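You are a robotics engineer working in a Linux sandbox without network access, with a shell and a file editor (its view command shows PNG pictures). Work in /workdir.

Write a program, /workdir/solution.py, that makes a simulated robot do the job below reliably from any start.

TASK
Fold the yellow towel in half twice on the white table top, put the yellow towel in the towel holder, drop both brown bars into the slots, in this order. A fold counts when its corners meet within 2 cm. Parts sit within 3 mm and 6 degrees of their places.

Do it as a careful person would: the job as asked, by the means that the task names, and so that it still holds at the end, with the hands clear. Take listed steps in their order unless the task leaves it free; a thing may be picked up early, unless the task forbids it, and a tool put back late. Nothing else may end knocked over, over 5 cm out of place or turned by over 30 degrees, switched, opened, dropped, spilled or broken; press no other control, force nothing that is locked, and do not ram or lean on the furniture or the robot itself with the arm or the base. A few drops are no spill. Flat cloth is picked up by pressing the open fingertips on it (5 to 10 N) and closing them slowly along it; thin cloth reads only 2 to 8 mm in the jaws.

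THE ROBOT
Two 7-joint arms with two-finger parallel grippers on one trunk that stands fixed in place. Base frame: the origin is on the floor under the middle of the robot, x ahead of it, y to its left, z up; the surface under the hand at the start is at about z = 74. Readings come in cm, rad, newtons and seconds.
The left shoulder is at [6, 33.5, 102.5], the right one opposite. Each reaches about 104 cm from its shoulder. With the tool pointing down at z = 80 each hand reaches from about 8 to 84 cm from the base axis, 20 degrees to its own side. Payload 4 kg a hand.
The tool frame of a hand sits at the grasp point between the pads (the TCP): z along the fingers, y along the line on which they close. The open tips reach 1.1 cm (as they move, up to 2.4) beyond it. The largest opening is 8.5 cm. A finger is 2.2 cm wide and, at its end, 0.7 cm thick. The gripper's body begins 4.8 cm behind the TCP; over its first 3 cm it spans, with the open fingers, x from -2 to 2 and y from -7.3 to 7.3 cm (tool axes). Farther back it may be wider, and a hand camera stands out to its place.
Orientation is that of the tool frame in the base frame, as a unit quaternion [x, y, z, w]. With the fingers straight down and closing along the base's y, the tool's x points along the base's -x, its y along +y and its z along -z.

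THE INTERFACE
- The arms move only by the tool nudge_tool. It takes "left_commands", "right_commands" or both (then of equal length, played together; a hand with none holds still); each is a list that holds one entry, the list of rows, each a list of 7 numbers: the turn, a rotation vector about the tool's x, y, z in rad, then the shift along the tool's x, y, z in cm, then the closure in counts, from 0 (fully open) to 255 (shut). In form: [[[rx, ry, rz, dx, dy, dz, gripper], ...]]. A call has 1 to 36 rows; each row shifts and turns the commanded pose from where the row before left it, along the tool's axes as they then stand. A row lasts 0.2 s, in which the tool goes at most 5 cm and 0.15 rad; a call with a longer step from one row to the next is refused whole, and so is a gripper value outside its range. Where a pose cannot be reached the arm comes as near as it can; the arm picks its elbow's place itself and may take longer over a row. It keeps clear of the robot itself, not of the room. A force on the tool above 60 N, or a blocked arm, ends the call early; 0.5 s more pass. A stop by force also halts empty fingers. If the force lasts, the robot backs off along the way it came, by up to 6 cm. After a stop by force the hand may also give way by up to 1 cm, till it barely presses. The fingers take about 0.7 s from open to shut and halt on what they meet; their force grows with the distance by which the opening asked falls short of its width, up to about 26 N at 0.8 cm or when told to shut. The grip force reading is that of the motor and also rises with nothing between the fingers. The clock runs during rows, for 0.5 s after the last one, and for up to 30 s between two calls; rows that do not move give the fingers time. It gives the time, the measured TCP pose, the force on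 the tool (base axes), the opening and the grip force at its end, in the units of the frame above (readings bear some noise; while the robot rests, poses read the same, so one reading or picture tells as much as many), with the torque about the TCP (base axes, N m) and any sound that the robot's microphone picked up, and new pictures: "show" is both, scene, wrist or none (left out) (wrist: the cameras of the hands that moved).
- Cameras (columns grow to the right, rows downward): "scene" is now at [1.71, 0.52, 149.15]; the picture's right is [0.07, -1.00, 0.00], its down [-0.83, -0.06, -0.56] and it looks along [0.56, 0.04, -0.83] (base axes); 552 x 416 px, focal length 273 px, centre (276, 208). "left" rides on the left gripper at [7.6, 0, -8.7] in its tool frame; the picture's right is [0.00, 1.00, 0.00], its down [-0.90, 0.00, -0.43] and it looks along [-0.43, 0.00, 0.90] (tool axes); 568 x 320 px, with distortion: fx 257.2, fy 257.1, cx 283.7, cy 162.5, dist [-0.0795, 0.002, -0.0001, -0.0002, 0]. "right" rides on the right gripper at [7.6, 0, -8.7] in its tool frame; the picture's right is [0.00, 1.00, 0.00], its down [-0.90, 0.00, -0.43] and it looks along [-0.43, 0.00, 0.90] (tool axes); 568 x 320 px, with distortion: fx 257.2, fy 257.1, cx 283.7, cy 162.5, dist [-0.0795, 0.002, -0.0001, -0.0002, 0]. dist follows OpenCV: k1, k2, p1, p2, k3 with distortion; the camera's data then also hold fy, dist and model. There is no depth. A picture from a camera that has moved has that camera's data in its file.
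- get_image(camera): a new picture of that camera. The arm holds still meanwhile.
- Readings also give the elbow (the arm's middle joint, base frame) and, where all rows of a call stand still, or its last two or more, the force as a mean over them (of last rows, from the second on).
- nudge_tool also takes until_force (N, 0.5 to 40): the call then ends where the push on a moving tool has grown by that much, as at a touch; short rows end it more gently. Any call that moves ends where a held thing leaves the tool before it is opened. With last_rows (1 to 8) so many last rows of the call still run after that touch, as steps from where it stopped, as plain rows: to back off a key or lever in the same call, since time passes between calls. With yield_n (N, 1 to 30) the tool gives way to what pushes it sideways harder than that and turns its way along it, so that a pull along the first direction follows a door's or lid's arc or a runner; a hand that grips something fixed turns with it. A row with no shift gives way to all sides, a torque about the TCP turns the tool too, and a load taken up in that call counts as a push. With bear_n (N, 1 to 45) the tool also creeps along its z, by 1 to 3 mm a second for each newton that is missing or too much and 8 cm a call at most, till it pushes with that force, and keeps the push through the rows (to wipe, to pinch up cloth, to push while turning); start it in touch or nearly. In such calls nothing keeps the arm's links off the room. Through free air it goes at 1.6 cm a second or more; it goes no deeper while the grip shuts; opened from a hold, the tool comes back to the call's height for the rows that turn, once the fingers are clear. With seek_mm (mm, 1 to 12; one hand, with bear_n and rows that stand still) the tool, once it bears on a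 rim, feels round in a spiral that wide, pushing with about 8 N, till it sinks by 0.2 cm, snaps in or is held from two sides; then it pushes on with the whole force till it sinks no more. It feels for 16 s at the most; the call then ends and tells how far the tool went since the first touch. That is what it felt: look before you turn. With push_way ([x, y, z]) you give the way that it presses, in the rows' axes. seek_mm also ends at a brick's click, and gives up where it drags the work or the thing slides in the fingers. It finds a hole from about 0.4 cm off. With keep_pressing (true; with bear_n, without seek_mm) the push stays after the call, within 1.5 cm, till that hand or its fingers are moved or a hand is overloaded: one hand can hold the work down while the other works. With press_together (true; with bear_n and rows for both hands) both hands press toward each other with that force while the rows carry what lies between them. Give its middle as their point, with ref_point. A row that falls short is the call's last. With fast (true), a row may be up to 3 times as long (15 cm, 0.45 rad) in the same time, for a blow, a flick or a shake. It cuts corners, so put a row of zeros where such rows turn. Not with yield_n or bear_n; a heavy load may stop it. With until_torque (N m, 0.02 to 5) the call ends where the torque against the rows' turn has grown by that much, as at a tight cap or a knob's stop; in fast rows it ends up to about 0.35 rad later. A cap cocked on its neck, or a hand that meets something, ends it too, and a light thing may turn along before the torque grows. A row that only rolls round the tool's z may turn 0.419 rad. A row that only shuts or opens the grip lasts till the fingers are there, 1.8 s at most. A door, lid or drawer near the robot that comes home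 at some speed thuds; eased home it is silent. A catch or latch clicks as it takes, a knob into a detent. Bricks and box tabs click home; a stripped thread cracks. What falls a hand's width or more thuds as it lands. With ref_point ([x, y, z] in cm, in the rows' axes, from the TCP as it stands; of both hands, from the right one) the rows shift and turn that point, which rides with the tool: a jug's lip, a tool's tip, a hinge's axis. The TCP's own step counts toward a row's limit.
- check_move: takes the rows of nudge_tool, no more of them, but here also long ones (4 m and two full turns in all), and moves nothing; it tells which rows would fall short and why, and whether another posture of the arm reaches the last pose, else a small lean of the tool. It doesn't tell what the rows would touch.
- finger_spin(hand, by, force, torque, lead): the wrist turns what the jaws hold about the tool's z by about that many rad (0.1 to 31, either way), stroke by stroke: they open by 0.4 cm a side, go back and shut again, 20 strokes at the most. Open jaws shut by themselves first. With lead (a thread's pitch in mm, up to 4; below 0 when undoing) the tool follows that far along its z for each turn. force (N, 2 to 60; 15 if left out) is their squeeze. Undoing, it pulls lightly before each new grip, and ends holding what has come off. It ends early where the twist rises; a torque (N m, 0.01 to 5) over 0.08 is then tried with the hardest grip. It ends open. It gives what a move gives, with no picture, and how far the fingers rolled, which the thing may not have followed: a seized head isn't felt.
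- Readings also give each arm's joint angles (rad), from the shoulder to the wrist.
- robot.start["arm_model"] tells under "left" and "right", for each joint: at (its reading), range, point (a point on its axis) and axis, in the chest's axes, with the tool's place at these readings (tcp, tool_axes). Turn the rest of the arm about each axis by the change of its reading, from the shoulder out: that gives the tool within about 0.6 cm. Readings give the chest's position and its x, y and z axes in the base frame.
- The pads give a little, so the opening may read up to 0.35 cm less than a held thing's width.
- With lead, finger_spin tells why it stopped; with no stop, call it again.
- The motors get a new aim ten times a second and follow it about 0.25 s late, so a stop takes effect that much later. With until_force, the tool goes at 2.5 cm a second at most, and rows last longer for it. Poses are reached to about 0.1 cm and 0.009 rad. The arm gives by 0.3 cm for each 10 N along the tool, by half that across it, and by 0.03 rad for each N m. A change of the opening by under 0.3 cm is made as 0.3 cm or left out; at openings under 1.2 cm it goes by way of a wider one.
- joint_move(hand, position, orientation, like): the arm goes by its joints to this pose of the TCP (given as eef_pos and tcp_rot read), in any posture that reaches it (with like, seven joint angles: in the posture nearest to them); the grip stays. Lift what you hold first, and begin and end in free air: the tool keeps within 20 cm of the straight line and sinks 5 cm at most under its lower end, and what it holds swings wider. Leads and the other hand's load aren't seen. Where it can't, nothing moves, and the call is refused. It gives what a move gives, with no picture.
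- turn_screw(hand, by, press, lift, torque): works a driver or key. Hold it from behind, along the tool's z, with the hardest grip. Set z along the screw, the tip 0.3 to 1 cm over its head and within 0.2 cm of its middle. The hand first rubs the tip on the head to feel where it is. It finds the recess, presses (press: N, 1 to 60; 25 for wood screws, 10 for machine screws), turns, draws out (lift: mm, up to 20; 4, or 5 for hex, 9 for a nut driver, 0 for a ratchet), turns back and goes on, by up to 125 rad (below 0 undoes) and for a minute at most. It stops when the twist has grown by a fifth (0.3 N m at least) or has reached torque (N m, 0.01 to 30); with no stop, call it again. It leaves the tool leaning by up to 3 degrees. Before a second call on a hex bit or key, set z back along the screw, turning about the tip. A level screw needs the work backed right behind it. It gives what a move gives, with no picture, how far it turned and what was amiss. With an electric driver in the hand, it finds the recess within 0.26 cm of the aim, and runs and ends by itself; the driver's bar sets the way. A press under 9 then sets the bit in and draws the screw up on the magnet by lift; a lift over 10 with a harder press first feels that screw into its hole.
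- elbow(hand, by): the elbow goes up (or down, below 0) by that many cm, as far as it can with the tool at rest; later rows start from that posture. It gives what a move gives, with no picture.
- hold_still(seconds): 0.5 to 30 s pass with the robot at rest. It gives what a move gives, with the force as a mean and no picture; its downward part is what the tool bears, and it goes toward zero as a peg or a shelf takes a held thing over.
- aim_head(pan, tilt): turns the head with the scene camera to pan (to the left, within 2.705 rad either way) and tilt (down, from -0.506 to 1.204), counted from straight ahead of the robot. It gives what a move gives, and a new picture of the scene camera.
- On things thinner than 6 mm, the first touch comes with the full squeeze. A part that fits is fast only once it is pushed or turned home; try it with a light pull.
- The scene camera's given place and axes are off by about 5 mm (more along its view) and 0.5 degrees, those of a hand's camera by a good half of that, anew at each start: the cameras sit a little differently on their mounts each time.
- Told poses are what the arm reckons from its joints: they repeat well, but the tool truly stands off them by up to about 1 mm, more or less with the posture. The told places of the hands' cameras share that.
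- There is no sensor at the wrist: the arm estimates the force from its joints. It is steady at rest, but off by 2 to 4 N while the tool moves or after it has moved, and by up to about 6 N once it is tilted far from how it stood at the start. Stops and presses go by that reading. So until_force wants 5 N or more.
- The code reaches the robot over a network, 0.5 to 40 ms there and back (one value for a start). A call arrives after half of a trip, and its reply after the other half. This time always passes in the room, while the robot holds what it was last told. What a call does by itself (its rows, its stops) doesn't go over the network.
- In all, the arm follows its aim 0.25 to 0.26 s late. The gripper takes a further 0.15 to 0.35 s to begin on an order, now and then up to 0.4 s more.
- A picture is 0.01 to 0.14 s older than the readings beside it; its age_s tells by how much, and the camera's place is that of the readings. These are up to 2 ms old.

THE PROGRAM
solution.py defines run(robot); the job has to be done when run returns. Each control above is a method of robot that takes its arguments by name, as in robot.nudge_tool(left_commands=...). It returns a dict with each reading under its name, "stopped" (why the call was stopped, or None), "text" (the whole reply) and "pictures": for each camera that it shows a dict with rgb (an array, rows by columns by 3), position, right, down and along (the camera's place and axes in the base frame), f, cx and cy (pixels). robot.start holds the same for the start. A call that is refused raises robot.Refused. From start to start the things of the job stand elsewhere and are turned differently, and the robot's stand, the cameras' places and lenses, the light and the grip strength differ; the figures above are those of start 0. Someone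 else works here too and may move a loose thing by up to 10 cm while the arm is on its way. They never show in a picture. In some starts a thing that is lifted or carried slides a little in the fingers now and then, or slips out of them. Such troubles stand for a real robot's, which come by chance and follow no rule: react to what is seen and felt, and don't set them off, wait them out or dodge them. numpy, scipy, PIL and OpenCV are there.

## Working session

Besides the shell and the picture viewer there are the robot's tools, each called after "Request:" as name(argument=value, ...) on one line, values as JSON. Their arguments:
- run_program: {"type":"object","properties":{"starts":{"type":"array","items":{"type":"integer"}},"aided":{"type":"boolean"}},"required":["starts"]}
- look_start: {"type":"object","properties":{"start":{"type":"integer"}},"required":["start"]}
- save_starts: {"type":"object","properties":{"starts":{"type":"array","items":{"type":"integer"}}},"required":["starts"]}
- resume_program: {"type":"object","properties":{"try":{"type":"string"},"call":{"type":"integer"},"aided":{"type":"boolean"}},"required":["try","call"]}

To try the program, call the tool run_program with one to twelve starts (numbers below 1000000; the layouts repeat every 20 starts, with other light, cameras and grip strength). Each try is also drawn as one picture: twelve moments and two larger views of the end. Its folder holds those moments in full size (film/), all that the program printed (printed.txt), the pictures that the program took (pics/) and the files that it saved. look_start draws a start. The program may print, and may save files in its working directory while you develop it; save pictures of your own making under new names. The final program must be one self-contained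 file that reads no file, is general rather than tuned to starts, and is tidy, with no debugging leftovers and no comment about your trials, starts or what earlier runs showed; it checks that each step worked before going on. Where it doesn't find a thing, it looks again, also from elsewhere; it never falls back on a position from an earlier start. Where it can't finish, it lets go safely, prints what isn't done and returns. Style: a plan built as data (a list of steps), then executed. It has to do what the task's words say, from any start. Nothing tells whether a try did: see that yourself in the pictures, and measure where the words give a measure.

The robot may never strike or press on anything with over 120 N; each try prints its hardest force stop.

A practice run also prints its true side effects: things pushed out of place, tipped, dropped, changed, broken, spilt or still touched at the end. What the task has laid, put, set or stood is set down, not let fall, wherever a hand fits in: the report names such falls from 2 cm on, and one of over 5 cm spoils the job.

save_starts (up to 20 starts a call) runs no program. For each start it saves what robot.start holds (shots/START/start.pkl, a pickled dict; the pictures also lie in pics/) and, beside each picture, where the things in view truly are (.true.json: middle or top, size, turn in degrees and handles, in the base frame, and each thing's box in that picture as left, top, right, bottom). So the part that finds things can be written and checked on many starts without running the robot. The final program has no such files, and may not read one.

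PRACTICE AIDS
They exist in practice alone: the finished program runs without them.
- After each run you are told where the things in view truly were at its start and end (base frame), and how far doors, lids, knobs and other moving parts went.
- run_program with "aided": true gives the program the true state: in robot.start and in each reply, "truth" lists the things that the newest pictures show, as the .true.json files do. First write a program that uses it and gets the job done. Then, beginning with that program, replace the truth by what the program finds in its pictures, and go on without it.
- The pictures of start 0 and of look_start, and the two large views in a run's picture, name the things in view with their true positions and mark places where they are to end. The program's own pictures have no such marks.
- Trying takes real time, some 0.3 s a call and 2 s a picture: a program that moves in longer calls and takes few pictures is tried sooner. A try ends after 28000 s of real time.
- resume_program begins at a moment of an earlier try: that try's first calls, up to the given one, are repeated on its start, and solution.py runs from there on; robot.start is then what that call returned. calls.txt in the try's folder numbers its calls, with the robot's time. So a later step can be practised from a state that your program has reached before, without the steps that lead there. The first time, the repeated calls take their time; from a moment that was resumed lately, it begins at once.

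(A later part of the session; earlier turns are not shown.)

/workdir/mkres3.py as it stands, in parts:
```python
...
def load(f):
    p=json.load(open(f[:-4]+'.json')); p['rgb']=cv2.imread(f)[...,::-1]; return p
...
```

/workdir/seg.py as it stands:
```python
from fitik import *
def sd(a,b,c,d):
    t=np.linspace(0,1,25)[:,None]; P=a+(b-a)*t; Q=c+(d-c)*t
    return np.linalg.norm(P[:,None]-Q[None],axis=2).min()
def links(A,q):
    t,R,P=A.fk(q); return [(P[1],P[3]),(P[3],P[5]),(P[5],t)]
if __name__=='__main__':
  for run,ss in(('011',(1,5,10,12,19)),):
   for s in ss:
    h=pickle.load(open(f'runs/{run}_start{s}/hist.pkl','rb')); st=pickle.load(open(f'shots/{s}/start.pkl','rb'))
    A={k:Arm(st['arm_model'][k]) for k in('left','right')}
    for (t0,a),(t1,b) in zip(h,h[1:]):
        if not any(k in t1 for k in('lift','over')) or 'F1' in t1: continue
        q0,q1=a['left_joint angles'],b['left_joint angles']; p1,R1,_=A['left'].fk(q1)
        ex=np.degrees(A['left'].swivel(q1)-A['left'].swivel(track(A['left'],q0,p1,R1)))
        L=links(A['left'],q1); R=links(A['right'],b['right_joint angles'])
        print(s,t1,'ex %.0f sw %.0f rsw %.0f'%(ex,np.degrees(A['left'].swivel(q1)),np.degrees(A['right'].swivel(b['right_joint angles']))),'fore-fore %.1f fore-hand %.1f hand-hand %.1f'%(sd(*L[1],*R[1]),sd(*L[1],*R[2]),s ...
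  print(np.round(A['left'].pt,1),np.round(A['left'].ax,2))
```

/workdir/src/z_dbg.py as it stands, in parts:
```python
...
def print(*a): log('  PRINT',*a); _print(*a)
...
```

```bash
cd /workdir && cat src/e_job.py src/f_plan.py
```

```text
# ---------------------------------------------------------------- what is known of the table

CALIBRATION_LOOKS = [(-7, -6, 19, 30), (0, -6, 15, 90), (7, -3, 19, 180), (8, -28, 21, 180)]


class Job:
    """The robot and the latest knowledge of where things are."""

    def __init__(self, robot):
        self.rig = Rig(robot)
        self.holder = None      # its Place
        self.bench = None       # a free spot on the table that both hands reach
        self.towel = None       # its middle
        self.filled = set()     # the sides, 1 (far) or -1 (near), whose slots hold a bar
        self.astray = []        # Places of bars that lie on the holder outside the slots

    def near_holder(self, dx, dy, z):
        return at(self.holder.middle + turn(Z * self.holder.angle) @ [dx, dy, 0], z)

    def park_right(self):
        self.rig.seat("right", np.array([36.0, -58.0, 100.0]), -QUARTER)

    def park_left(self):
        self.rig.seat("left", np.array([38.0, 24.0, 112.0]), QUARTER)

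    def scene_views(self):
        """The scene camera's picture, then more of them with the arms out of the way and the head turned."""
        yield self.rig.look("scene")
        self.park_right()
        self.park_left()
        for pan in (0.45, -0.45, 0.0):
            self.rig.robot.aim_head(pan=pan, tilt=1.0)
            yield self.rig.look("scene")

    def let_go(self):
        """Lowers what the hands hold, opens them and lifts them clear."""
        rig = self.rig
        holding = [hand for hand in HANDS if 0.12 < rig.gap(hand) < BAR_WIDTH + 0.6]
        if holding:
            rig.shift(holding, Z * (TABLE + 0.6 - min(rig.tip(hand)[2] for hand in holding)), 0, 1.0, until_force=7)
            rig.fingers(holding, [2.6, 4.0])
        for hand in HANDS:
            if (rise := TABLE + 18 - rig.tip(hand)[2]) > 1:
                rig.fingers([hand], [4.0])
                rig.shift([hand], rise * (Z + 0.2 * way(heading(SHOULDER[hand] - rig.tip(hand)))), 4.0)


def look_at_holder(job):
    """Measures the holder's place from above, searching for it if need be; returns the view."""
    def guesses():
        if job.holder:
            yield job.holder
        yield from filter(None, (spot_holder(view, (50, 25), 25) for view in job.scene_views()))

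    for job.holder in guesses():
        for height in (18, 24):
            job.rig.seat("left", job.near_holder(0, -7, TABLE + height), job.holder.angle + QUARTER)
            view = job.rig.look("left")
            if place := measure_holder(view, job.holder):
                job.holder = place
                return view
    raise Trouble("the holder was not found")


def surveyed(job):
    return job.bench is not None


def survey(job):
    """Finds the holder and calibrates the left hand's camera on it."""
    rig = job.rig
    job.park_right()
    look_at_holder(job)
    views = []
    for dx, dy, height, yaw in CALIBRATION_LOOKS:
        rig.move({"left": tip_pose("left", job.near_holder(dx, dy, TABLE + height), np.radians(yaw), OPEN)})
        views.append(rig.look("left"))
    place, mount = fit_holder(views, job.holder, calibrate=True)
    require(place and (abs(mount) < 5 * MOUNT_PLAY).all(), "the looks at the holder do not agree")
    job.holder, rig.mounts["left"] = place, mount
    job.bench = at(place.middle + [np.clip(50 - place.middle[0], -1.5, 7), -30.5, 0], TABLE)


# ---------------------------------------------------------------- the towel

class Grip(namedtuple("Grip", "spans yaws")):
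    """Both hands on one line across the towel, at `spans` from its middle, jaws square to the line."""

    def tips(self, line):
        return {hand: line.middle + span * way(line.angle) for hand, span in zip(HANDS, self.spans)}

    def poses(self, line, z, gap=0.0, tilts=(0, 0), toward=X, level=False):
        return {hand: tip_pose(hand, at(tip, z), line.angle + yaw, gap, np.cross(Z, toward) * np.radians(tilt), level)
                for (hand, tip), yaw, tilt in zip(self.tips(line).items(), self.yaws, tilts)}


# How a hanging towel is laid: its size along the way; how far it hangs from the fingertips; their course as (run,
# height), which lands the hem, unrolls the rest and pulls the plies straight; the hands' tilts in degrees at the
# beginning and at the end; and the opening that lets go.
Lay = namedtuple("Lay", "length hang course tilts_first tilts_last release")

TOWEL_SIZES = [(TOWEL_WIDTH, TOWEL_LENGTH), (TOWEL_LENGTH / 2, TOWEL_WIDTH), (TOWEL_LENGTH / 2, TOWEL_WIDTH / 2)]
PLY = 0.118     # of the towel, as the jaws read it
CLOSING_STEP, SWEEPING_STEP = 0.6, 0.225
HEM_DISTANCE = 10.75    # of the folded towel's middle

FIRST_GRIP = Grip((13.1, -13.7), (np.pi, -np.pi))
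FIRST_GAP, FIRST_PRESS, FIRST_SHIFT = 4.2, 7, -0.1
FIRST_COURSE = [(0, 21.3), (4.5, 18.3), (20.4, 3.2), (23.9, 3.2), (26.2, 0.9)]
FIRST_LAY = Lay(TOWEL_LENGTH / 2, 19.1, FIRST_COURSE, (0, 0), (10, 10), 3.8)

SECOND_GRIP = Grip((8.6, -9.55), (np.pi, 0.0))
SECOND_GAP, SECOND_PRESS = 4.3, 10
SECOND_COURSE = [(0, 15.8), (2, 12.8), (7, 12.8), (17.1, 3.2), (18.1, 3.2), (20.4, 0.9), (22.9, 0.9)]
SECOND_LAY = Lay(TOWEL_WIDTH / 2, 13.1, SECOND_COURSE, (0, 0), (10, 25), 3.8)

CARRY_GRIP = Grip((8.6, -8.6), (np.pi, 0.0))
SPINE_INSET, SPINE_REACH, SPINE_PRESS = 8.2, 8.5, 14
HOLDER_COURSE = [(0, 7.9), (4, 6.9), (7.9, 3.2), (8.2, 3.2), (10.5, 0.9)]
HOLDER_LAY = Lay(TOWEL_WIDTH / 2, 7.5, HOLDER_COURSE, (15, 38), (0, 20), 7.6)
HOLDER_SHIFT = -2.0


def measure_towel(job, folds):
    """The corners of the towel's outline, seen from above; searches for it if need be."""
    def guesses():
        for _ in range(0 if job.towel is None else 3):
            yield job.towel
        for view in job.scene_views():
            if (found := spot_towel(view)) is not None:
                yield found
                yield job.towel

    rig = job.rig
    for guess in guesses():
        rig.seat("right", at(guess - [9, 28, 0], TABLE + 21), 0.0 if folds else -np.pi)
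        rig.seat("left", at(guess + [TOWEL_SIZES[folds][0] / 2 - 5, 3, 0], TABLE + 21), np.pi, swivel=SWIVEL_OUT)
        view = rig.look("left")
        corners = towel_corners(view, guess, TABLE + 0.2 * (1 + folds))
        found = spot_towel(view) if corners is None else corners.mean(0)
        job.towel = guess if found is None else found
        if corners is not None and apart(guess, job.towel) < 4:
            return corners
    raise Trouble("the towel's outline was not seen")


def has_size(corners, folds, tolerance):
    return (abs(side_lengths(corners) - np.tile(TOWEL_SIZES[folds], 2)) < tolerance).all()


def folded(job, folds):
    return has_size(measure_towel(job, folds), folds, 2.0)


def hover(job, poses, corners):
    job.rig.move(poses)
    require(cloth_areas(job.rig.look("left"), corners, 2.0)[1] < 25, "the towel has been moved")


def require_cloth(rig):
    require(all(rig.gap(hand) > 0.1 for hand in HANDS), "a hand does not hold the towel")


def finish_pinch(rig):
    """Eases the press, so that the table's friction does not keep the fingers from shutting."""
    eased_off = {hand: (pose := rig.pose(hand, 0))._replace(point=pose.point + Z * 0.1) for hand in HANDS}
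    rig.follow([eased_off] * 6)
    require_cloth(rig)


def pinch(job, grip, line, corners, gap, press):
    """Presses the open fingertips on the cloth to either side of a line and shuts them slowly along it."""
    rig = job.rig
    hover(job, grip.poses(line, TABLE + 10, gap, level=True), corners)
    rig.move(grip.poses(line, TABLE + 1, gap, level=True), 2.0)
    for _ in range(5):      # a fingertip that lifts off for a moment ends the call
        rig.fingers(HANDS, [gap] * 8, bear_n=press)
        if not rig.fingers(HANDS, [*np.arange(gap - CLOSING_STEP, 1.1, -CLOSING_STEP), 0], bear_n=press):
            break
        gap = min(rig.gap(hand) for hand in HANDS)
    finish_pinch(rig)


def unpinch(rig, grip, line, gap, press):
    """Sets the pinched cloth back on the table and spreads it flat with the opening fingertips."""
    rig.move(grip.poses(line, TABLE + 0.6, level=True), 0.7)
    rig.fingers(HANDS, [0] * 5, bear_n=press)
    rig.fingers(HANDS, [*np.arange(1.3, gap, 0.35), gap, gap, gap], bear_n=press)
    rig.shift(HANDS, Z * 8, gap)


def pinch_spine(job, grip, line, corners, reach):
    """Pinches the folded edge: one fingertip rests on the cloth at `line`, the other sweeps the edge up to it."""
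    rig = job.rig
    inward = way(line.angle + QUARTER)
    upright = grip.poses(line, TABLE, level=True)

    def poses(z, gap):
        result = {}
        for hand, tip in grip.tips(line).items():
            axes = turn(np.cross(inward, Z) * np.arcsin(0.25 / (gap + 0.7))) @ upright[hand].axes
            jaws = axes[:, 1] * np.sign(axes[:, 1] @ inward)
            result[hand] = Pose(at(tip, z) - jaws * gap / 2 - axes[:, 2] * tip_depth(gap), axes, gap)
        return result

    hover(job, poses(TABLE + 10, reach), corners)
    rig.move(poses(TABLE + 1.3, reach), 2.0)
    for _ in range(5):
        rig.fingers(HANDS, [reach] * 8, bear_n=SPINE_PRESS)
        offsets = {hand: rig.pose(hand, None).point - pose.point for hand, pose in poses(TABLE, reach).items()}
        gaps = [*np.arange(reach, 1.4, -SWEEPING_STEP), 1.3]
        # The fingers lag a row behind their orders, so each row's pose is that for the opening before.
        sweep = [{hand: Pose(p.point + offsets[hand], p.axes, order) for hand, p in poses(TABLE, gap).items()}
                 for gap, order in zip(gaps + [1.0] * 3, gaps[1:] + [0] * 4)]
        if not rig.follow(sweep, bear_n=SPINE_PRESS) or (reach := min(rig.gap(hand) for hand in HANDS)) < 1.3:
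            break
    finish_pinch(rig)


def lift(rig, grip, line, height):
    """Lifts the pinched towel till it hangs free; returns the line that the fingertips are on."""
    first = min(rig.tip(hand)[2] for hand in HANDS)
    rig.follow([grip.poses(line, blend(first, TABLE + 0.2 + height, share)) for share in steps(int(3 + height / 2.5))])
    require_cloth(rig)
    return Place(at(line.middle, TABLE + 0.2 + height), line.angle)


def lay_path(lay, goal, toward):
    """The fingertips' places along the course, each with the share of it that lies behind."""
    runs, heights = np.transpose(lay.course)
    start = goal + toward * (lay.hang - lay.length / 2 - runs[-1])
    return [(start + toward * run + Z * np.interp(run, runs, heights), run / runs[-1])
            for run in np.unique(np.r_[np.linspace(0, runs[-1], int(runs[-1] / 0.9)), runs].round(2))]


def swing(rig, grip, line, goal, tilts_from, tilts_to, toward):
    """Carries the hanging towel, at its height, to another line."""
    z = line.middle[2]
    rig.follow([grip.poses(Place(blend(line.middle, goal.middle, s), blend(line.angle, goal.angle, s)), z,
                           tilts=blend(np.array(tilts_from), np.array(tilts_to), s), toward=toward) for s in eased(18)])
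    require_cloth(rig)
    return Place(at(goal.middle, z), goal.angle)


def release(rig, opening):
    """Opens the jaws without sinking the lower fingertip, and draws them back out of the cloth."""
    poses = {hand: rig.pose(hand, None) for hand in HANDS}

    def row(gap, back):
        return {hand: Pose(point + Z * abs(axes[2, 1]) * (gap - 0.4) / 2 - axes[:, 2] * back, axes, gap)
                for hand, (point, axes, _) in poses.items()}

    rig.follow([row(gap, 0) for gap in [1.4, *blend(1.4, opening, steps(2)), opening]]
               + [row(opening, back) for back in 5 * steps(5)])
    rig.shift(HANDS, Z * 5, opening)


def lay_down(rig, grip, line, lay, goal, toward):
    """Carries the hanging towel on and lays it flat, with its middle at the goal and its fold foremost."""
    path = lay_path(lay, goal, toward)
    first, last = np.array(lay.tilts_first), np.array(lay.tilts_last)
    line = swing(rig, grip, line, Place(path[0][0], heading(toward) + QUARTER), first, first, toward)
    lead_in = [(blend(line.middle, path[0][0], share), 0) for share in steps(4)]
    rig.follow([grip.poses(Place(point, line.angle), point[2], tilts=blend(first, last, share ** 2), toward=toward)
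                for point, share in lead_in + path])
    release(rig, lay.release)


def fold(job, grip, line, lay, goal, toward):
    """Lifts the towel by its pinched middle, so that the halves hang together, and lays them down."""
    job.towel = goal
    lay_down(job.rig, grip, lift(job.rig, grip, line, lay.hang + 4.7), lay, goal, toward)


def fold_once(job):
    far_left, near_left, near_right, far_right = corners = measure_towel(job, 0)
    require(has_size(corners, 0, 9), "the towel does not lie spread out")
    angle = heading(far_left - near_left + far_right - near_right)
    line = Place(job.towel + way(angle + QUARTER) * FIRST_SHIFT, angle)
    pinch(job, FIRST_GRIP, line, corners, FIRST_GAP, FIRST_PRESS)
    fold(job, FIRST_GRIP, line, FIRST_LAY, job.bench, X)


def fold_twice(job):
    _, near_left, near_right, _ = corners = measure_towel(job, 1)
    require(has_size(corners, 1, 5), "the towel does not lie folded once")
    angle = heading(near_left - near_right) - QUARTER
    line = Place((near_left + near_right) / 2 + way(angle) * HEM_DISTANCE, angle)
    pinch(job, SECOND_GRIP, line, corners, SECOND_GAP, SECOND_PRESS)
    lift(job.rig, SECOND_GRIP, line, 2.0)
    if job.rig.gap("right") < 2.5 * PLY:
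        unpinch(job.rig, SECOND_GRIP, line, SECOND_GAP, SECOND_PRESS)
        raise Trouble("the lower layer is not in the fingers")
    fold(job, SECOND_GRIP, line, SECOND_LAY, job.bench, -Y)


def stowed(job):
    if apart(job.towel, job.holder.middle) > HOLDER_SIZE[1] / 2:
        return False
    job.park_right()
    view = look_at_holder(job)
    rim = np.array([job.near_holder(x * HOLDER_SIZE[0] / 2, y * HOLDER_SIZE[1] / 2, HOLDER_RIM)
                    for x, y in ((1, 1), (-1, 1), (-1, -1), (1, -1))])
    within, beyond = cloth_areas(view, rim, 0.0)
    return within > np.prod(TOWEL_SIZES[2]) / 3 and beyond < 5


def stow_towel(job):
    rig, grip, lay = job.rig, CARRY_GRIP, HOLDER_LAY
    _, _, near_right, far_right = corners = measure_towel(job, 2)
    require(has_size(corners, 2, 5), "the towel does not lie folded twice")
    require(apart(job.towel, job.holder.middle) > 19, "the towel does not lie clear of the holder")
    angle = heading(far_right - near_right)
    line = Place(near_right + way(angle) * HEM_DISTANCE + way(angle + QUARTER) * SPINE_INSET, angle)
    pinch_spine(job, grip, line, corners, SPINE_REACH)
    line = lift(rig, grip, Place(line.middle - way(angle + QUARTER) * 0.5, angle), 18.8)
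    halfway = Place(blend(line.middle, job.holder.middle, 0.6), job.holder.angle)
    line = swing(rig, grip, line, halfway, (0, 0), lay.tilts_first, -Y)
    rig.raise_elbow("left")
    for _ in range(3):
        line = swing(rig, grip, line, job.holder, lay.tilts_first, lay.tilts_first, -Y)
        was, job.holder = job.holder, measure_holder(rig.look("left"), job.holder) or job.holder
        if apart(was.middle, job.holder.middle) < 2:
            break
    job.towel = job.holder.middle
    lay_down(rig, grip, line, lay, job.near_holder(0, HOLDER_SHIFT, HOLDER_FLOOR), way(job.holder.angle - QUARTER))


# ---------------------------------------------------------------- the bars

BAR_OPENING = 4.2
BAR_GRIP_HEIGHT = 0.4       # of the fingertips over the bar's underside
TABLE_CLEARANCE = 3.2       # of a carried bar's underside
SLOT_CLEARANCE = SLOT_TOP - SLOT_BOTTOM + 1.6
SIDES = (1, -1)
LEFT_REACH = 62             # from the shoulder, with the hand upright
HANDOVER_YAW = {"left": np.pi, "right": 0.0}
HANDOVER_BACK = 3.5


def bar_pose(hand, bar, rise, gap, back=0.0, aside=0.0):
    """The hand across a bar, `rise` over the height of the grip and `back` from its middle toward the camera."""
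    tip = bar.middle + turn(Z * bar.angle) @ [-back, aside, BAR_GRIP_HEIGHT + rise]
    return {hand: tip_pose(hand, tip, bar.angle, gap, level=True)}


def slot_place(job, side):
    return Place(job.near_holder(side * SLOT_OFFSET, 0, SLOT_BOTTOM), job.holder.angle + QUARTER)


def bar_ends(bar):
    along = way(bar.angle) * np.cos(bar.slope) + Z * np.sin(bar.slope)
    return bar.middle + np.outer([1, -1], along) * BAR_LENGTH / 2


def in_slot(job, bar, side):
    slot = slot_place(job, side)
    errors = (bar_ends(bar) - slot.middle) @ turn(Z * slot.angle)
    return (abs(errors[:, 1:]) < [0.6, 1.1]).all() and abs(errors[:, 0].mean()) < 1.2


def locate_bar(job, hand, bar):
    """Measures the bar that lies about here; returns its place and whether it lies on its side."""
    rig = job.rig
    lowest = np.radians(15 if hand == "left" else -172)
    bar = bar._replace(angle=lowest + (bar.angle - lowest) % np.pi)
    rig.seat(hand, at(bar.middle - way(bar.angle) * 6.5, TABLE + 19), bar.angle)
    for _ in range(4):
        views = []
        for aside in (np.copysign(5, (SHOULDER[hand] - bar.middle) @ way(bar.angle + QUARTER)), 0):
            rig.move(bar_pose(hand, bar, 11, OPEN, back=6.5, aside=aside))
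            views.append(rig.look(hand))
        was, (bar, rolled) = bar, measure_bar(views[1], views[0], bar.middle)
        require(abs(bar.middle[2] - TABLE - 4) < 6, "what was seen is no bar")
        if np.linalg.norm(was.middle - bar.middle) < 1.5 and way(was.angle) @ way(bar.angle) > 0.995:
            return (Place(at(bar.middle, TABLE), bar.angle) if lies_flat(bar) else bar), rolled
    raise Trouble("the bar does not lie still")


def bars_seated(job, count):
    """Looks which slots hold a bar, and notes any bar that lies on the holder outside them."""
    guesses = spot_bars(look_at_holder(job), at(job.holder.middle, SLOT_BOTTOM), 12)
    bars = [locate_bar(job, "left", guess)[0] for guess in guesses]
    job.filled = {side for side in SIDES for bar in bars if in_slot(job, bar, side)}
    job.astray = [bar for bar in bars if not any(in_slot(job, bar, side) for side in SIDES)]
    return len(job.filled) >= count


def nearer_hand(bar):
    return "left" if apart(bar.middle, SHOULDER["left"]) < LEFT_REACH or bar.middle[1] > 0 else "right"


def find_loose_bar(job):
    """The hand for the next bar, the bar's place, and whether it lies on its side."""
    def guesses():
        while job.astray:
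            yield job.astray.pop()
        for view in job.scene_views():
            seated = [view.on_plane(view.pixels(slot_place(job, side).middle), TABLE) for side in job.filled]
            for bar in sorted(spot_bars(view, job.bench - Y * 15, 42), key=lambda bar: -bar.middle[1]):
                if all(apart(bar.middle, other) > 5 for other in seated):
                    yield bar

    for guess in guesses():
        hand = nearer_hand(guess)
        (job.park_right if hand == "left" else job.park_left)()
        try:
            bar, rolled = locate_bar(job, hand, guess)
        except (Trouble, job.rig.robot.Refused):
            continue
        if not any(in_slot(job, bar, side) for side in SIDES):
            return hand, bar, rolled
    raise Trouble("no loose bar was found")


def require_bar(rig, hand):
    require(abs(rig.gap(hand) - BAR_WIDTH) < 0.5, "the bar is not in the fingers")


def settle(rig, goal):
    """Goes to a pose and takes out what error is left."""
    rig.move(goal, 2.0)
    rig.move(goal)


def close_on_bar(rig, hand):
    rig.fingers([hand], [3.0, 2.2, 0, 0])
    require_bar(rig, hand)


def take_bar(job, hand, bar, height, back=0.0):
    """Grips a bar and lifts its underside to a height; returns how far back of its middle it is held."""
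    rig = job.rig
    settle(rig, bar_pose(hand, bar, 3, BAR_OPENING, back))
    rig.move(bar_pose(hand, bar, 0, BAR_OPENING, back), 0.5, until_force=10)
    require(rig.tip(hand)[2] < bar.middle[2] + BAR_HEIGHT - 0.7, "the fingers met something")
    close_on_bar(rig, hand)
    held = (bar.middle - rig.tip(hand)) @ way(bar.angle)
    rig.shift([hand], Z * (height - bar.middle[2]), 0)
    require_bar(rig, hand)
    return held


def set_bar_down(job, hand, goal, back):
    rig = job.rig
    rig.move(bar_pose(hand, goal, TABLE_CLEARANCE, 0, back), 2.0)
    require_bar(rig, hand)
    rig.move(bar_pose(hand, goal, 0.05, 0, back), 0.4, until_force=7)
    rig.fingers([hand], [2.6, BAR_OPENING])
    rig.shift([hand], Z * 14, BAR_OPENING, 2.5)
    job.park_right()
    return goal


def lies_flat(bar):
    return (bar_ends(bar)[:, 2] < TABLE + 1.1).all()


def bring_to_bench(job, hand, bar):
    """Sets a bar down where the left hand reaches it; returns that place."""
    goal = Place(job.bench, np.copysign(QUARTER, SHOULDER[hand][1]))
    droop = abs(np.sin(bar.slope)) * BAR_LENGTH / 2
    height = TABLE + TABLE_CLEARANCE if lies_flat(bar) else max(bar.middle[2], SLOT_TOP) + droop + 1.5
    held = take_bar(job, hand, bar, height)
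    job.rig.move(bar_pose(hand, goal, height - TABLE, 0, held), 2.0)
    return set_bar_down(job, hand, goal, held)


def roll_upright(job, giver, bar):
    """Passes a bar that lies on its side to the other hand, the two at a right angle, and sets it on the bench."""
    rig, taker = job.rig, "left" if giver == "right" else "right"
    places = {hand: Place(job.bench, yaw) for hand, yaw in HANDOVER_YAW.items()}
    axis = job.bench + Z * (TABLE_CLEARANCE + BAR_HEIGHT / 2)

    def leaning(hand, away, gap):
        point, axes, _ = bar_pose(hand, places[hand], TABLE_CLEARANCE + away, gap, HANDOVER_BACK)[hand]
        roll = turn(-X * np.copysign(QUARTER / 2, SHOULDER[hand][1]))
        return {hand: Pose(axis + roll @ (point - axis), roll @ axes, gap)}

    take_bar(job, giver, bar, TABLE + TABLE_CLEARANCE, HANDOVER_BACK)
    rig.move(bar_pose(giver, places[giver], TABLE_CLEARANCE, 0, HANDOVER_BACK), 2.0)
    rig.move(leaning(giver, 0, 0), 2.0)
    rig.seat(taker, at(job.bench + Y * np.copysign(28, SHOULDER[taker][1]), TABLE + 24), HANDOVER_YAW[taker])
    require_bar(rig, giver)
    rig.move(leaning(taker, 9, BAR_OPENING))
    rig.move(leaning(taker, 0, BAR_OPENING), 1.0, until_force=10)
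    close_on_bar(rig, taker)
    rig.fingers([giver], [2.6, BAR_OPENING])
    rig.move(leaning(giver, 24, BAR_OPENING), 2.5)
    return set_bar_down(job, taker, places[taker], HANDOVER_BACK)


def stands_still(job, place):
    return place and apart(place.middle, job.holder.middle) < 0.5 and abs(place.angle - job.holder.angle) < 0.02


def line_up(job, side, held):
    """Holds the bar over its slots. A close look tells if the holder has moved; a look from higher up, where to."""
    rig = job.rig
    for _ in range(5):
        settle(rig, bar_pose("left", slot_place(job, side), SLOT_CLEARANCE, 0, back=held))
        require_bar(rig, "left")
        if stands_still(job, fit_holder([rig.look("left")], job.holder)[0]):
            return
        rig.move(bar_pose("left", slot_place(job, 0), 13, 0, back=7), 2.0)
        place = measure_holder(rig.look("left"), job.holder)
        require(place, "the holder is not where it was seen")
        if stands_still(job, place):
            return
        job.holder = place
    raise Trouble("the holder does not stand still")


def slot_bar(job):
    rig, side = job.rig, max(set(SIDES) - job.filled)
    hand, bar, rolled = find_loose_bar(job)
    for _ in range(3):
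        if hand == "left" and lies_flat(bar) and not rolled:
            break
        guess = (roll_upright if rolled and lies_flat(bar) else bring_to_bench)(job, hand, bar)
        hand, (bar, rolled) = "left", locate_bar(job, "left", guess)
    require(lies_flat(bar) and not rolled, "the bar does not lie upright on the table")
    held = take_bar(job, "left", bar, SLOT_BOTTOM + SLOT_CLEARANCE)
    line_up(job, side, held)
    settle(rig, bar_pose("left", slot_place(job, side), SLOT_CLEARANCE - 0.8, 0, back=held))
    rig.move(bar_pose("left", slot_place(job, side), 0, 0, back=held), 0.25, until_force=5)
    require_bar(rig, "left")
    if rig.tip("left")[2] > SLOT_BOTTOM + BAR_GRIP_HEIGHT + 0.7:
        rig.fingers(["left"], [0] * 3, bear_n=8, seek_mm=4)
    rig.fingers(["left"], [2.6, BAR_OPENING])
    rig.shift(["left"], Z * 10, BAR_OPENING)


def hands_clear(job):
    return all(job.rig.tip(hand)[2] > TABLE + 24 for hand in HANDS)


def clear_hands(job):
    job.park_right()
    job.park_left()


# ---------------------------------------------------------------- the plan

# A step's action is repeated till its check passes, `tries` times at the most.
Step = namedtuple("Step", "name action check tries")

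PLAN = [
    Step("find the holder", survey, surveyed, 4),
    Step("fold the towel in half", fold_once, partial(folded, folds=1), 3),
    Step("fold the towel in half again", fold_twice, partial(folded, folds=2), 3),
    Step("put the towel in the holder", stow_towel, stowed, 3),
    Step("set one bar into its slots", slot_bar, partial(bars_seated, count=1), 15),
    Step("set the other bar into its slots", slot_bar, partial(bars_seated, count=2), 15),
    Step("take the hands away", clear_hands, hands_clear, 2),
]


def guarded(job, name, action):
    """Runs an action; if it gets into trouble, says so and frees the hands."""
    troubles = (Trouble, job.rig.robot.Refused)
    try:
        return action(job)
    except troubles as trouble:
        print(f"{name}: {trouble}")
    with suppress(*troubles):
        job.let_go()
    return None


def attempt(job, step):
    for _ in range(step.tries):
        guarded(job, step.name, step.action)
        if guarded(job, step.name, step.check):
            return True
    return False


def run(robot):
    job = Job(robot)
    for index, step in enumerate(PLAN):
        if not attempt(job, step):
            guarded(job, "take the hands away", clear_hands)
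            print("Not done:", "; ".join(later.name for later in PLAN[index:-1]))
            return
    print("Done.")
```

```bash
cd /workdir && ls runs | tail -15 && ls runs/081_start120 && sed -n 1,200p runs/081_start120/log.txt | cut -c1-260 | tail -60; cat runs/081_start120/calls.txt | sed -n 40,70p | cut -c1-250
```

```text
078_start200
079_start200
080_start200
081_start110
081_start111
081_start112
081_start113
081_start114
081_start115
081_start116
081_start117
081_start118
081_start119
081_start120
081_start125
calls.txt
film
film.png
hist.pkl
log.txt
pics
printed.txt
solution.py
#0 t=0 find the holder
 #6 holder [-0.27,-0.14] 0.33 -90.0 [59.0,35.5]
  mount [-0.1,-0.41,0.03] [0.21,0.04,0.48]
 #18 holder [0.04,0.09] 0.08 -90.0 [59.0,35.5]
#18 t=25 fold the towel in half
 #24 towel sides [28.5,41.9,30.0,41.5] mid-err [-0.0,-0.0] own [[0.1,-41.7,0.0],[-29.2,-41.4,0.0],[-29.2,0.0,0.0]] F1 41.7 41.4 M 51.0 top 75.0
   #32 gaps 0.35 0.28 8.6 8.9
   #34 hang [[-0.3,-0.2,0.0],[-29.7,0.1,0.4],[-29.9,0.3,0.1]] gaps 0.28 0.28 6.1 8.5
 #44 towel sides [20.1,29.6,20.4,29.5] mid-err [0.0,-0.0] own [[0.6,-0.1,-0.1],[0.7,-29.7,-0.1],[0.1,-30.0,0.1]] F1 0.6 0.7 M 30.0 top 75.3
#44 t=90 fold the towel in half again
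 #48 towel sides [20.2,29.7,20.4,29.4] mid-err [0.0,-0.1] own [[0.6,-0.1,-0.1],[0.7,-29.7,-0.1],[0.1,-30.0,0.1]] F1 0.6 0.7 M 30.0 top 75.3
   #56 gaps 0.56 0.38 4.5 23.7
   #58 hang [[0.7,0.0,-0.1],[1.3,-26.2,-0.1],[0.9,-26.5,0.1]] gaps 0.53 0.38 4.2 23.3
   #60 hang [[0.5,-0.1,0.0],[0.5,-0.9,-0.1],[0.0,-1.1,0.2]] gaps 0.53 0.38 3.7 24.2
   #61 right hand out of reach, approached as far as the arm can: row 6 (row 6: the arm would meet the other arm; short by 1.1 cm and 0.0 rad)
  PRINT fold the towel in half again: a hand fell short of its pose
   #62 STOP stopped in row 18 (right hand): the force on the tool changed by as much as was asked; the commanded pose now 
 #77 towel sides [20.5,9.6,22.5,9.9] mid-err [-0.4,0.0] own [[0.5,-0.5,0.0],[0.6,-1.8,0.0],[0.1,-2.8,0.0]] F1 0.7 1.1 M 2.8 top 77.4
 #81 towel sides [20.6,9.7,22.7,10.0] mid-err [-0.5,-0.0] own [[0.5,-0.5,0.0],[0.6,-1.8,0.0],[0.1,-2.8,0.0]] F1 0.7 1.1 M 2.8 top 77.4
  PRINT fold the towel in half again: the towel does not lie folded once
 #85 towel sides [20.6,9.5,22.5,9.9] mid-err [-0.4,0.0] own [[0.5,-0.5,0.0],[0.6,-1.8,0.0],[0.1,-2.8,0.0]] F1 0.7 1.1 M 2.8 top 77.4
 #89 towel sides [20.6,9.7,22.7,10.0] mid-err [-0.5,0.0] own [[0.5,-0.5,0.0],[0.6,-1.8,0.0],[0.1,-2.8,0.0]] F1 0.7 1.1 M 2.8 top 77.4
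  PRINT fold the towel in half again: the towel does not lie folded once
 #93 towel sides [20.5,9.7,22.5,9.9] mid-err [-0.4,0.0] own [[0.5,-0.5,0.0],[0.6,-1.8,0.0],[0.1,-2.8,0.0]] F1 0.7 1.1 M 2.8 top 77.4
  PRINT Not done: fold the towel in half again; put the towel in the holder; set one bar into its slots; set the other bar into its slots
40 83.5 s nudge_tool
41 87.9 s joint_move
42 89.4 s nudge_tool
43 90.4 s hold_still
44 90.5 s get_image
45 91.3 s joint_move
46 92.1 s joint_move
47 93.1 s hold_still
48 93.1 s get_image
49 96.1 s nudge_tool
50 97.1 s hold_still
51 97.1 s get_image
52 98.7 s nudge_tool
53 100.8 s nudge_tool
54 109.1 s nudge_tool
55 110.8 s nudge_tool
56 110.9 s get_image
57 112.8 s nudge_tool
58 112.8 s get_image
59 115.3 s nudge_tool
60 115.3 s get_image
61 117.1 s nudge_tool
62 124.7 s nudge_tool
63 126.2 s nudge_tool
64 127.0 s nudge_tool
65 129.9 s nudge_tool
66 130.6 s nudge_tool
67 133.6 s nudge_tool
68 136.3 s joint_move
69 137.8 s nudge_tool
70 138.8 s joint_move
```

```bash
cd /workdir && cat mock2.py; cat src/z_dbg.py; cat v3.sh r3.sh b4.sh build.sh; cat src/x16.py
```

```text
"""kinematic mock with a flat-colour renderer"""
import pickle,sys,copy,numpy as np,cv2
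from scipy.spatial.transform import Rotation as Rot
from mock import Mock
from truthlib import truth
from camlib import project
Z=np.array([0,0,1.])
def D(a): return np.array([np.cos(a),np.sin(a),0])
def box(c,a,sx,sy,z0,z1):
    u,v=D(a)*sx/2,D(a+np.pi/2)*sy/2; c=np.array([c[0],c[1],0]); q=[c+u+v,c-u+v,c-u-v,c+u-v]
    return [[p+Z*z1 for p in q]]+[[q[i]+Z*z0,q[i-1]+Z*z0,q[i-1]+Z*z1,q[i]+Z*z1] for i in range(4)]
class Mock2(Mock):
    def __init__(s,n):
        T=truth(n); s.H=[np.array(T['towel holder'][0]['centre']),0.]; s.tw=np.array(T['yellow towel'][0]['own_corners']); s.folds=0
        s.bars=[[np.array(b['centre']),np.radians(b['yaw'])] for b in T['holder bar']]; s.held={}; s.cloth=False; s.hooks=[]; s.calls=0
        super().__init__(n); s.cams=pickle.load(open(f'/workdir/shots/{n}/start.pkl','rb'))['pictures']; s.low=99
    def tip(s,h): p,R,_=s.A[h].fk(s.q[h]); return p+2.4*R[:,2],R
    def read(s):
        s.calls+=1
        for f in s.hooks: f(s)
        r=super().read(); r['pictures']={}
        for h in s.A:
            t,R=s.tip(h)
            if h in s.held:
                k,o,da=s.held[h]; s.bars[k]=[t+R@o,np.arctan2(R[1,0],R[0,0])+da]
                if s.g[h]>2: del s.held[h]
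            elif s.g[h]<1:
                for k,(c,a) in enumerate(s.bars):
                    l=R.T@(c-t)
                    if abs(l[0])<11 and abs(l[1])<1.2 and abs(l[2])<1.3: l[1]=0; s.held[h]=(k,l,0)
            if h in s.held: r[h+'_finger_gap']=1.7
        tl,tr=s.tip('left')[0],s.tip('right')[0]
        if max(s.g.values())<1 and not s.held and tl[2]<77: s.cloth=True
        if s.cloth and min(s.g.values())>1.5:
            s.cloth=False; s.folds+=1; u=(tl-tr)*[1,1,0]; u/=np.linalg.norm(u); d=np.cross(u,Z); m=(tl+tr)/2
            hang,L,W=[(19.1,21,29.5),(13.1,15,21),(7.3,15,21)][min(s.folds,3)-1]; c=m-d*(hang-L/2); c[2]=74.2+0.8*(s.folds>2)
            s.tw=np.array([c+a*u*W/2+b*d*L/2 for a,b in((1,1),(1,-1),(-1,-1),(-1,1))])
        for h in s.A:
            if h not in s.held and s.g[h]<1: r[h+'_finger_gap']=0.5*s.cloth
        r['truth']=[dict(name='yellow towel',centre=s.tw.mean(0).tolist(),corners=s.tw.tolist(),own_corners=s.tw.tolist(),top_z=0),dict(name='towel holder',centre=s.H[0].tolist(),yaw=np.degrees(s.H[1]))]+[dict(name='holder bar',centre=c.tolist(),yaw=round(np.degrees(a),1),tilt=0) for c,a in s.bars]
        return r
    def get_image(s,camera):
        r=s.read(); c={k:(np.array(v,float) if k in('position','right','down','along') else v) for k,v in s.cams[camera].items()}
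        if camera!='scene':
            p,R,_=s.A[camera].fk(s.q[camera]); c.update(position=p+R@[7.6,0,-8.7],right=R@[0,1,0],down=R@[-.9028,0,-.43],along=R@[-.43,0,.9028])
        im=np.full(c['rgb'].shape,170,np.uint8); H,a=s.H; F=[(f,(150,127,94)) for f in box(H,a,30.6,23.6,74,74.8)]
        if not s.cloth: F.append((list(s.tw),(188,154,55)))
        G=[]
        for k in(1,-1):
            G+=box(H+D(a)*14.9*k,a,.8,23.6,74,77)+box(H+D(a+np.pi/2)*11.4*k,a,30.6,.8,74,77)
            for x in(-7.1,-4.9,4.9,7.1): G+=box(H+D(a+np.pi/2)*11.4*k+D(a)*x,a,1.2,.8,77,80)
        F+=[(f,(150,127,94)) for f in G]
        for m,b in s.bars: F+=[(f,(80,61,53)) for f in box(m,b,21.6,1.8,m[2]-1,m[2]+1)+box(m,b,24.2,.8,m[2]-1,m[2]+1)]
        for f,col in F:
            P=np.vstack([np.linspace(f[i-1],f[i],12) for i in range(4)]); d=P-c['position']; z=d@c['along']
            P=P[(z>1)&(np.linalg.norm(d,axis=1)<2.1*z)]
            if len(P)>2: cv2.fillPoly(im,[np.int32(np.round(project(c,P)*16))],col,cv2.LINE_8,4)
        c['rgb']=np.uint8(np.clip(cv2.GaussianBlur(im,(0,0),0.7)+np.random.normal(0,2,im.shape),0,255)); r['pictures']={camera:c}; return r
if __name__=='__main__':
    import solution as S
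    for n in map(int,sys.argv[1:]):
        M=Mock2(n); out=[]; att=S.attempt
        def A(job,step):
            ok=att(job,step); w=M.worst
            if w['clear']<12 or w['ey']>M.H[0][1]+8 or w['lim']<0.15 or w['tilt']>40: out.append('%s[c%.0f ey%.0f %s:%.1f t%.0f]'%(step.action.__name__,w['clear'],w['ey']-M.H[0][1],w.get('joint'),w['lim'],w['tilt']))
            M.reset(); return ok
        S.attempt=A; S.run(M); S.attempt=att
        print(n,M.H[0][:2],'t',round(M.t),'calls',M.calls,[np.round(c-M.H[0],2).tolist() for c,a in M.bars],*out,flush=True)

# ---- debug wrapper
import pickle, sys, traceback
LOG=open('log.txt','w'); HIST=[]; TR={}; NP=[0]; TAG=['']
def log(*a): _print(*a,file=LOG,flush=True)
def f2(v,n=2): return str(np.round(np.array(v,float),n).tolist()).replace(' ','')
class Spy:
    def __init__(s,r): s.r=r; s.start=r.start; s.Refused=r.Refused; s.n=0; s.note(r.start)
    def note(s,r):
        if r.get('pictures') and r.get('truth'):
            seen={}
            for t in r['truth']:
                if 'centre' in t: seen.setdefault(t['name'],{})[tuple(t['centre'])]=t
            TR.update({k:list(v.values()) for k,v in seen.items()})
    def __getattr__(s,name):
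        def call(**k):
            r=getattr(s.r,name)(**k); s.n+=1; s.note(r)
            HIST.append(dict(n=s.n,tag=TAG[0],name=name,kw={a:b for a,b in k.items()},r={a:b for a,b in r.items() if a!='pictures'},pic={c:{a:b for a,b in p.items() if a!='rgb'} for c,p in (r.get('pictures') or {}).items()}))
            if r.get('stopped'): log('   #%d STOP'%s.n,r['stopped'][:110])
            for l in r.get('text','').split('\n'):
                if 'out of reach' in l: log('   #%d'%s.n,l[:150])
            return r
        return call
def wrap(name,after):
    f=globals()[name]
    def g(*a,**k):
        r=f(*a,**k)
        try: after(r,*a,**k)
        except Exception as e: log('   dbg error',name,repr(e))
        return r
    globals()[name]=g
def spread():
    c=np.array(TR['yellow towel'][0]['own_corners']); return c,np.linalg.norm(c[:,None]-c[None],axis=2)
def _towel(r,job,*a):
    c,d=spread(); o=np.array(TR['yellow towel'][0]['corners'])
    log(' #%d towel'%SPY.n,'sides',f2(side_lengths(r),1),'mid-err',f2((r.mean(0)-o.mean(0))[:2],1),'own',f2(c[[3,2,1]]-c[0],1),'F1 %.1f %.1f M %.1f'%(d[0,3],d[1,2],d.max()),'top',TR['yellow towel'][0]['top_z'])
def _holder(r,job,*a):
    t=TR['towel holder'][0]; r=job.holder
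    log(' #%d holder'%SPY.n,f2((r.middle-t['centre'])[:2]),'%.2f'%np.degrees(r.angle),t['yaw'],f2(t['centre'][:2],1))
def _bar(r,job,hand,g):
    b,rolled=r; t=min(TR['holder bar'],key=lambda t:apart(t['centre'],b.middle))
    log(' #%d bar'%SPY.n,hand,f2(np.array(t['centre'])-at(job.holder.middle,0),1),'err',f2(b.middle+Z-t['centre']),'%.1f'%((np.degrees(b.angle)-t['yaw']+90)%180-90),'slope %.0f'%np.degrees(b.slope),'tilt',t['tilt'],'ROLLED'*int(rolled))
def _cloth(r,rig,*a):
    rig.robot.get_image(camera='right'); log('   #%d gaps'%SPY.n,rig.gap('left'),rig.gap('right'),rig.state['left_grasp_force'],rig.state['right_grasp_force'])
def _stowed(r,job):
    c,d=spread(); log(' #%d stowed'%SPY.n,r,'M %.1f'%d.max(),'mid',f2((np.array(TR['yellow towel'][0]['centre'])-TR['towel holder'][0]['centre'])[:2],1),'top',TR['yellow towel'][0]['top_z'])
def _hang(r,rig,*a):
    rig.robot.get_image(camera='right'); c,d=spread(); log('   #%d hang'%SPY.n,f2(c[[3,2,1]]-c[0],1),'gaps',rig.gap('left'),rig.gap('right'),rig.state['left_grasp_force'],rig.state['right_grasp_force'])
wrap('lift',_hang)
wrap('measure_towel',_towel); wrap('look_at_holder',_holder); wrap('line_up',_holder); wrap('locate_bar',_bar); wrap('finish_pinch',_cloth); wrap('stowed',_stowed)
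PLAN=[s._replace(check=stowed) if s.name.startswith('put') else s for s in PLAN]
_run=run; _attempt=attempt
def attempt(job,step):
    TAG[0]=step.name; log('#%d t=%.0f'%(SPY.n,job.rig.state['t']),step.name); ok=_attempt(job,step)
    if step.action is survey and ok: m=job.rig.mounts['left']; log('  mount',f2(np.degrees(m[:3])),f2(m[3:])); _holder(0,job)
    pickle.dump(HIST,open('hist.pkl','wb')); return ok
_print=print
def print(*a): log('  PRINT',*a); _print(*a)
def run(robot):
    global SPY
    SPY=Spy(robot)
    try: _run(SPY)
    except Exception: log(traceback.format_exc()); raise
    finally:
        pickle.dump(HIST,open('hist.pkl','wb'))
        away(robot)
def away(robot):
    try:
        r=Rig(robot); r.state=robot.hold_still(seconds=0.5); r.seat('right',np.array([30,-65.,100]),-QUARTER); r.seat('right',np.array([3,-78.,92]),-QUARTER)
        robot.get_image(camera='right'); robot.aim_head(pan=2.0,tilt=-0.4)
    except Exception as e: log('end',e)
#!/bin/bash
# v3.sh STAGES "python statements" [extra files]
cd /workdir; python3 -c "import sys;print('STAGES=%r\nVAR=%r'%tuple(sys.argv[1:3]))" "$1" "$2" > src/var.py; ./build.sh "src/r1.py src/var.py $3 src/x13.py"; python3 -c "import ast;ast.parse(open('solution.py').read())"
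#!/bin/bash
cd /workdir; for d in $(ls -d runs/* | tail -$1); do r=${d##*/}; echo "$r $(sed -n 2p $d/log.txt|cut -c5-) $(grep -h 'trouble\|STOP\|Error' $d/log.txt | cut -c1-80) top $(grep ' towel\|stowed' $d/log.txt | grep -o 'top 7[0-9.]*' | cut -c5- | tr '\n' ' ')"; grep -h " hang \| end \| peek" $d/log.txt | cut -c1-100; python3 t17.py ${r%%_*} | tail -n +2; done; date +%T
#!/bin/bash
# b4.sh "[(div,[variants]),...]"
cd /workdir; echo "VARS=$1" > src/var.py; ./build.sh "src/var.py src/lays.py $X src/x16.py"; python3 -c "import ast;ast.parse(open('solution.py').read())"; date +%T
#!/bin/bash
cd /workdir; cat src/a_base.py src/b_view.py src/c_find.py src/d_rig.py src/e_job.py src/f_plan.py > final.py
if [ "$1" = final ]; then cp final.py solution.py; else cat final.py src/z_dbg.py $1 > solution.py; fi
PLAN=[s._replace(tries=3 if i==2 else 1) if i else s for i,s in enumerate(PLAN[:4])]+PLAN[-1:]
def stroke(job,y0,press=7):
    rig,grip=job.rig,CARRY_GRIP; line=Place(job.near_holder(0,y0,TABLE),job.holder.angle); inward=way(line.angle+QUARTER)
    rig.seat('left',at(grip.tips(line)['left'],TABLE+21),np.pi,swivel=SWIVEL_OUT); rig.seat('right',at(job.bench-[9,0,0],TABLE+21),0.0)
    def poses(z,gap):
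        return {h:tip_pose(h,at(t,z)+inward*gap/2,line.angle+yaw,gap,level=True) for (h,t),yaw in zip(grip.tips(line).items(),grip.yaws)}
    rig.move(poses(TABLE+12,1.4)); rig.move(poses(HOLDER_FLOOR+1.6,1.4),1.0); rig.fingers(HANDS,[1.4]*8,bear_n=press)
    off={h:rig.pose(h,None).point-p.point for h,p in poses(TABLE,1.4).items()}; gaps=list(np.linspace(1.4,8.4,21))
    rig.follow([{h:Pose(p.point+off[h],p.axes,o) for h,p in poses(TABLE,g).items()} for g,o in zip([1.4]+gaps+[8.4],gaps+[8.4]*2)],bear_n=press)
    rig.shift(HANDS,Z*12,8.4)
STROKE=False
_stow=stow_towel
def stow2(job):
    _stow(job)
    if STROKE:
        job.rig.robot.get_image(camera='right'); c,d=spread(); T=TR['yellow towel'][0]; o=np.array(T['corners']); log('  before',f2(c[[3,2,1]]-c[0],1),'M %.1f'%d.max(),T['top_z'],'spine %.1f'%(o[:,1].min()-job.holder.middle[1]))
        stroke(job,o[:,1].min()-job.holder.middle[1]+STROKE)
        job.rig.robot.get_image(camera='right'); c,d=spread(); log('  after ',f2(c[[3,2,1]]-c[0],1),'M %.1f'%d.max(),TR['yellow towel'][0]['top_z'])
PLAN=[s._replace(action=stow2) if s.action is stow_towel else s for s in PLAN]
_run16=run
def run(robot):
    k=layout(robot); v='; '.join(V[(k//d)%len(V)] for d,V in VARS); log('VAR',v); exec(v,globals()); _run16(robot)
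```

```bash
cd /workdir && cat mock.py; python3 - <<'E'
import pickle,numpy as np
H=pickle.load(open('runs/081_start120/hist.pkl','rb'))
for h in H:
    if h['n'] in (59,61):
        print(h['r']['text'][:1500])
E
```

```text
import pickle,numpy as np,cv2
from scipy.spatial.transform import Rotation as Rot
from seg import Arm,jac,track,sd,links
class Mock:
    class Refused(Exception): pass
    def __init__(s,n,truth=None):
        s.start=pickle.load(open(f'/workdir/shots/{n}/start.pkl','rb')); s.A={h:Arm(s.start['arm_model'][h]) for h in('left','right')}
        s.q={h:np.array(s.start[h+'_joint angles']) for h in s.A}; s.g={h:8.5 for h in s.A}; s.t=0; s.truth=truth; s.reset()
        s.start.update(s.read())
    def reset(s): s.worst=dict(clear=99,ey=-99,lim=9,tilt=0)
    def watch(s):
        L=links(s.A['left'],s.q['left']); R=links(s.A['right'],s.q['right']); w=s.worst
        w['clear']=min(w['clear'],*[sd(*a,*b) for a in L[1:] for b in R[1:]]); w['ey']=max(w['ey'],L[0][1][1],L[1][1][1])
        for h in s.A:
            m=np.minimum(s.q[h]-s.A[h].rng[:,0],s.A[h].rng[:,1]-s.q[h])
            if m.min()<w['lim']: w['lim']=m.min(); w['joint']=h[0]+str(m.argmin()+1)
            w['tilt']=max(w['tilt'],np.degrees(np.arccos(min(1,-s.A[h].fk(s.q[h])[1][2,2]))))
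    def read(s):
        r=dict(t=round(s.t,1),stopped=None,text='',pictures={'x':0},truth=s.truth)
        for h,A in s.A.items():
            p,R,P=A.fk(s.q[h]); r.update({h+'_eef_pos':p.tolist(),h+'_tcp_rot':Rot.from_matrix(R).as_quat().tolist(),h+'_force':[0,0,0],h+'_finger_gap':round(s.g[h],2),h+'_grasp_force':0,h+'_joint angles':s.q[h].tolist(),h+'_elbow':P[3].tolist()})
        return r
    def nudge_tool(s,left_commands=None,right_commands=None,**kw):
        C={h:c[0] for h,c in(('left',left_commands),('right',right_commands)) if c}
        P={h:s.A[h].fk(s.q[h])[:2] for h in C}; n=len(next(iter(C.values()))); assert n<=36 and all(len(c)==n for c in C.values())
        for i in range(n):
            for h,c in C.items():
                r=np.array(c[i]); roll=abs(r[0])+abs(r[1])<1e-9
                if np.linalg.norm(r[:3])>(0.419 if roll else 0.15) or np.linalg.norm(r[3:6])>5 or not 0<=r[6]<=255: raise s.Refused(f'row {i+1} {r}')
                p,R=P[h]; P[h]=(p+R@r[3:6],R@Rot.from_rotvec(r[:3]).as_matrix()); s.q[h]=track(s.A[h],s.q[h],*P[h],n=1); s.g[h]=max(0.4,8.5*(1-r[6]/255))
            if i%2==0 or i==n-1: s.watch()
        s.t+=0.2*n+0.5; return s.read()
    def joint_move(s,hand,position,orientation,like=None):
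        q=track(s.A[hand],like,np.array(position),Rot.from_quat(orientation).as_matrix(),n=2); q0=s.q[hand]
        for t in np.linspace(0,1,8): s.q[hand]=q0+(q-q0)*t; s.watch()
        s.t+=3; return s.read()
    def elbow(s,hand,by):
        A=s.A[hand]; p,R,_=A.fk(s.q[hand]); sw=A.swivel(s.q[hand]); s.q[hand]=A.ik(p,R,min(sw,0.14),s.q[hand])[0]; s.watch(); return s.read()
    def aim_head(s,**k): return s.read()
    def hold_still(s,**k): return s.read()
    def get_image(s,**k): return s.read()
t: 115.3
left_eef_pos: [66.18, 5.02, 94.35]
left_tcp_rot: [1.0, 0.004, -0.001, 0.0]
left_force: [-1.4, 1.6, -0.9]
left_torque: [-0.37, -0.37, -0.19]
left_finger_gap: 0.53
left_grasp_force: 3.7
left_joint angles: [0.326, 1.012, -0.417, 0.599, 0.351, 1.573, -0.565]
left_elbow: [39.8, 22.19, 125.02]
right_eef_pos: [48.05, 4.82, 94.42]
right_tcp_rot: [-0.006, 1.0, -0.001, -0.001]
right_force: [0.2, 0.4, -0.5]
right_torque: [-0.09, -0.04, -0.07]
right_finger_gap: 0.38
right_grasp_force: 24.2
right_joint angles: [0.363, 0.819, -0.796, 1.175, 0.562, 1.365, 2.053]
right_elbow: [34.68, -22.9, 131.61]
left joints allow a turn about the tool's z of: [3.665, -0.175]
right joints allow a turn about the tool's z of: [0.873, -1.222]
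chest position: [0.0, -0.0, 102.48]
chest axes: [[1.0, 0.0, -0.0001], [0.0, 1.0, 0.0], [0.0001, 0.0, 1.0]]
head pan, tilt: [0.148, 0.976]
t: 117.1
left_eef_pos: [66.07, 9.29, 94.38]
left_tcp_rot: [1.0, 0.004, 0.0, 0.001]
left_force: [-0.4, 1.6, -1.5]
left_torque: [-0.39, -0.16, -0.07]
left_finger_gap: 0.53
left_grasp_force: 3.9
left_joint angles: [0.229, 0.955, -0.461, 0.737, 0.37, 1.508, -0.541]
left_elbow: [39.4, 25.8, 127.11]
right_eef_pos: [48.05, 8.22, 94.27]
right_tcp_rot: [-0.003, 1.0, -0.001, 0.002]
right_force: [0.1, -0.3, -0.3]
right_torque: [-0.01, -0.06, 0.11]
right_finger_gap: 0.38
right_grasp_force: 23.7
right_joint angles: [0.447, 0.864, -0.775, 1.073, 0.574, 1.403, 2.025]
right_elbow: [34.91, -19.91, 130.09]
right hand out of reach, approached as far as the arm can: row 6 (row 6: the arm would meet the other arm; short by 1.1 cm and 0.0 rad)
left joints allow a turn about the tool's z of: [3.84, -0.698]
right joints allow a turn about the tool's z of: [5.061, -1.222]
chest position: [0.0, -0.0, 102.48]
chest axes: [[1.0, 0.0, 0.0], [0.0, 1.0, 0.0], [0.0, 0.0, 1.0]]
head pan, tilt: [0.148, 0.976]
```

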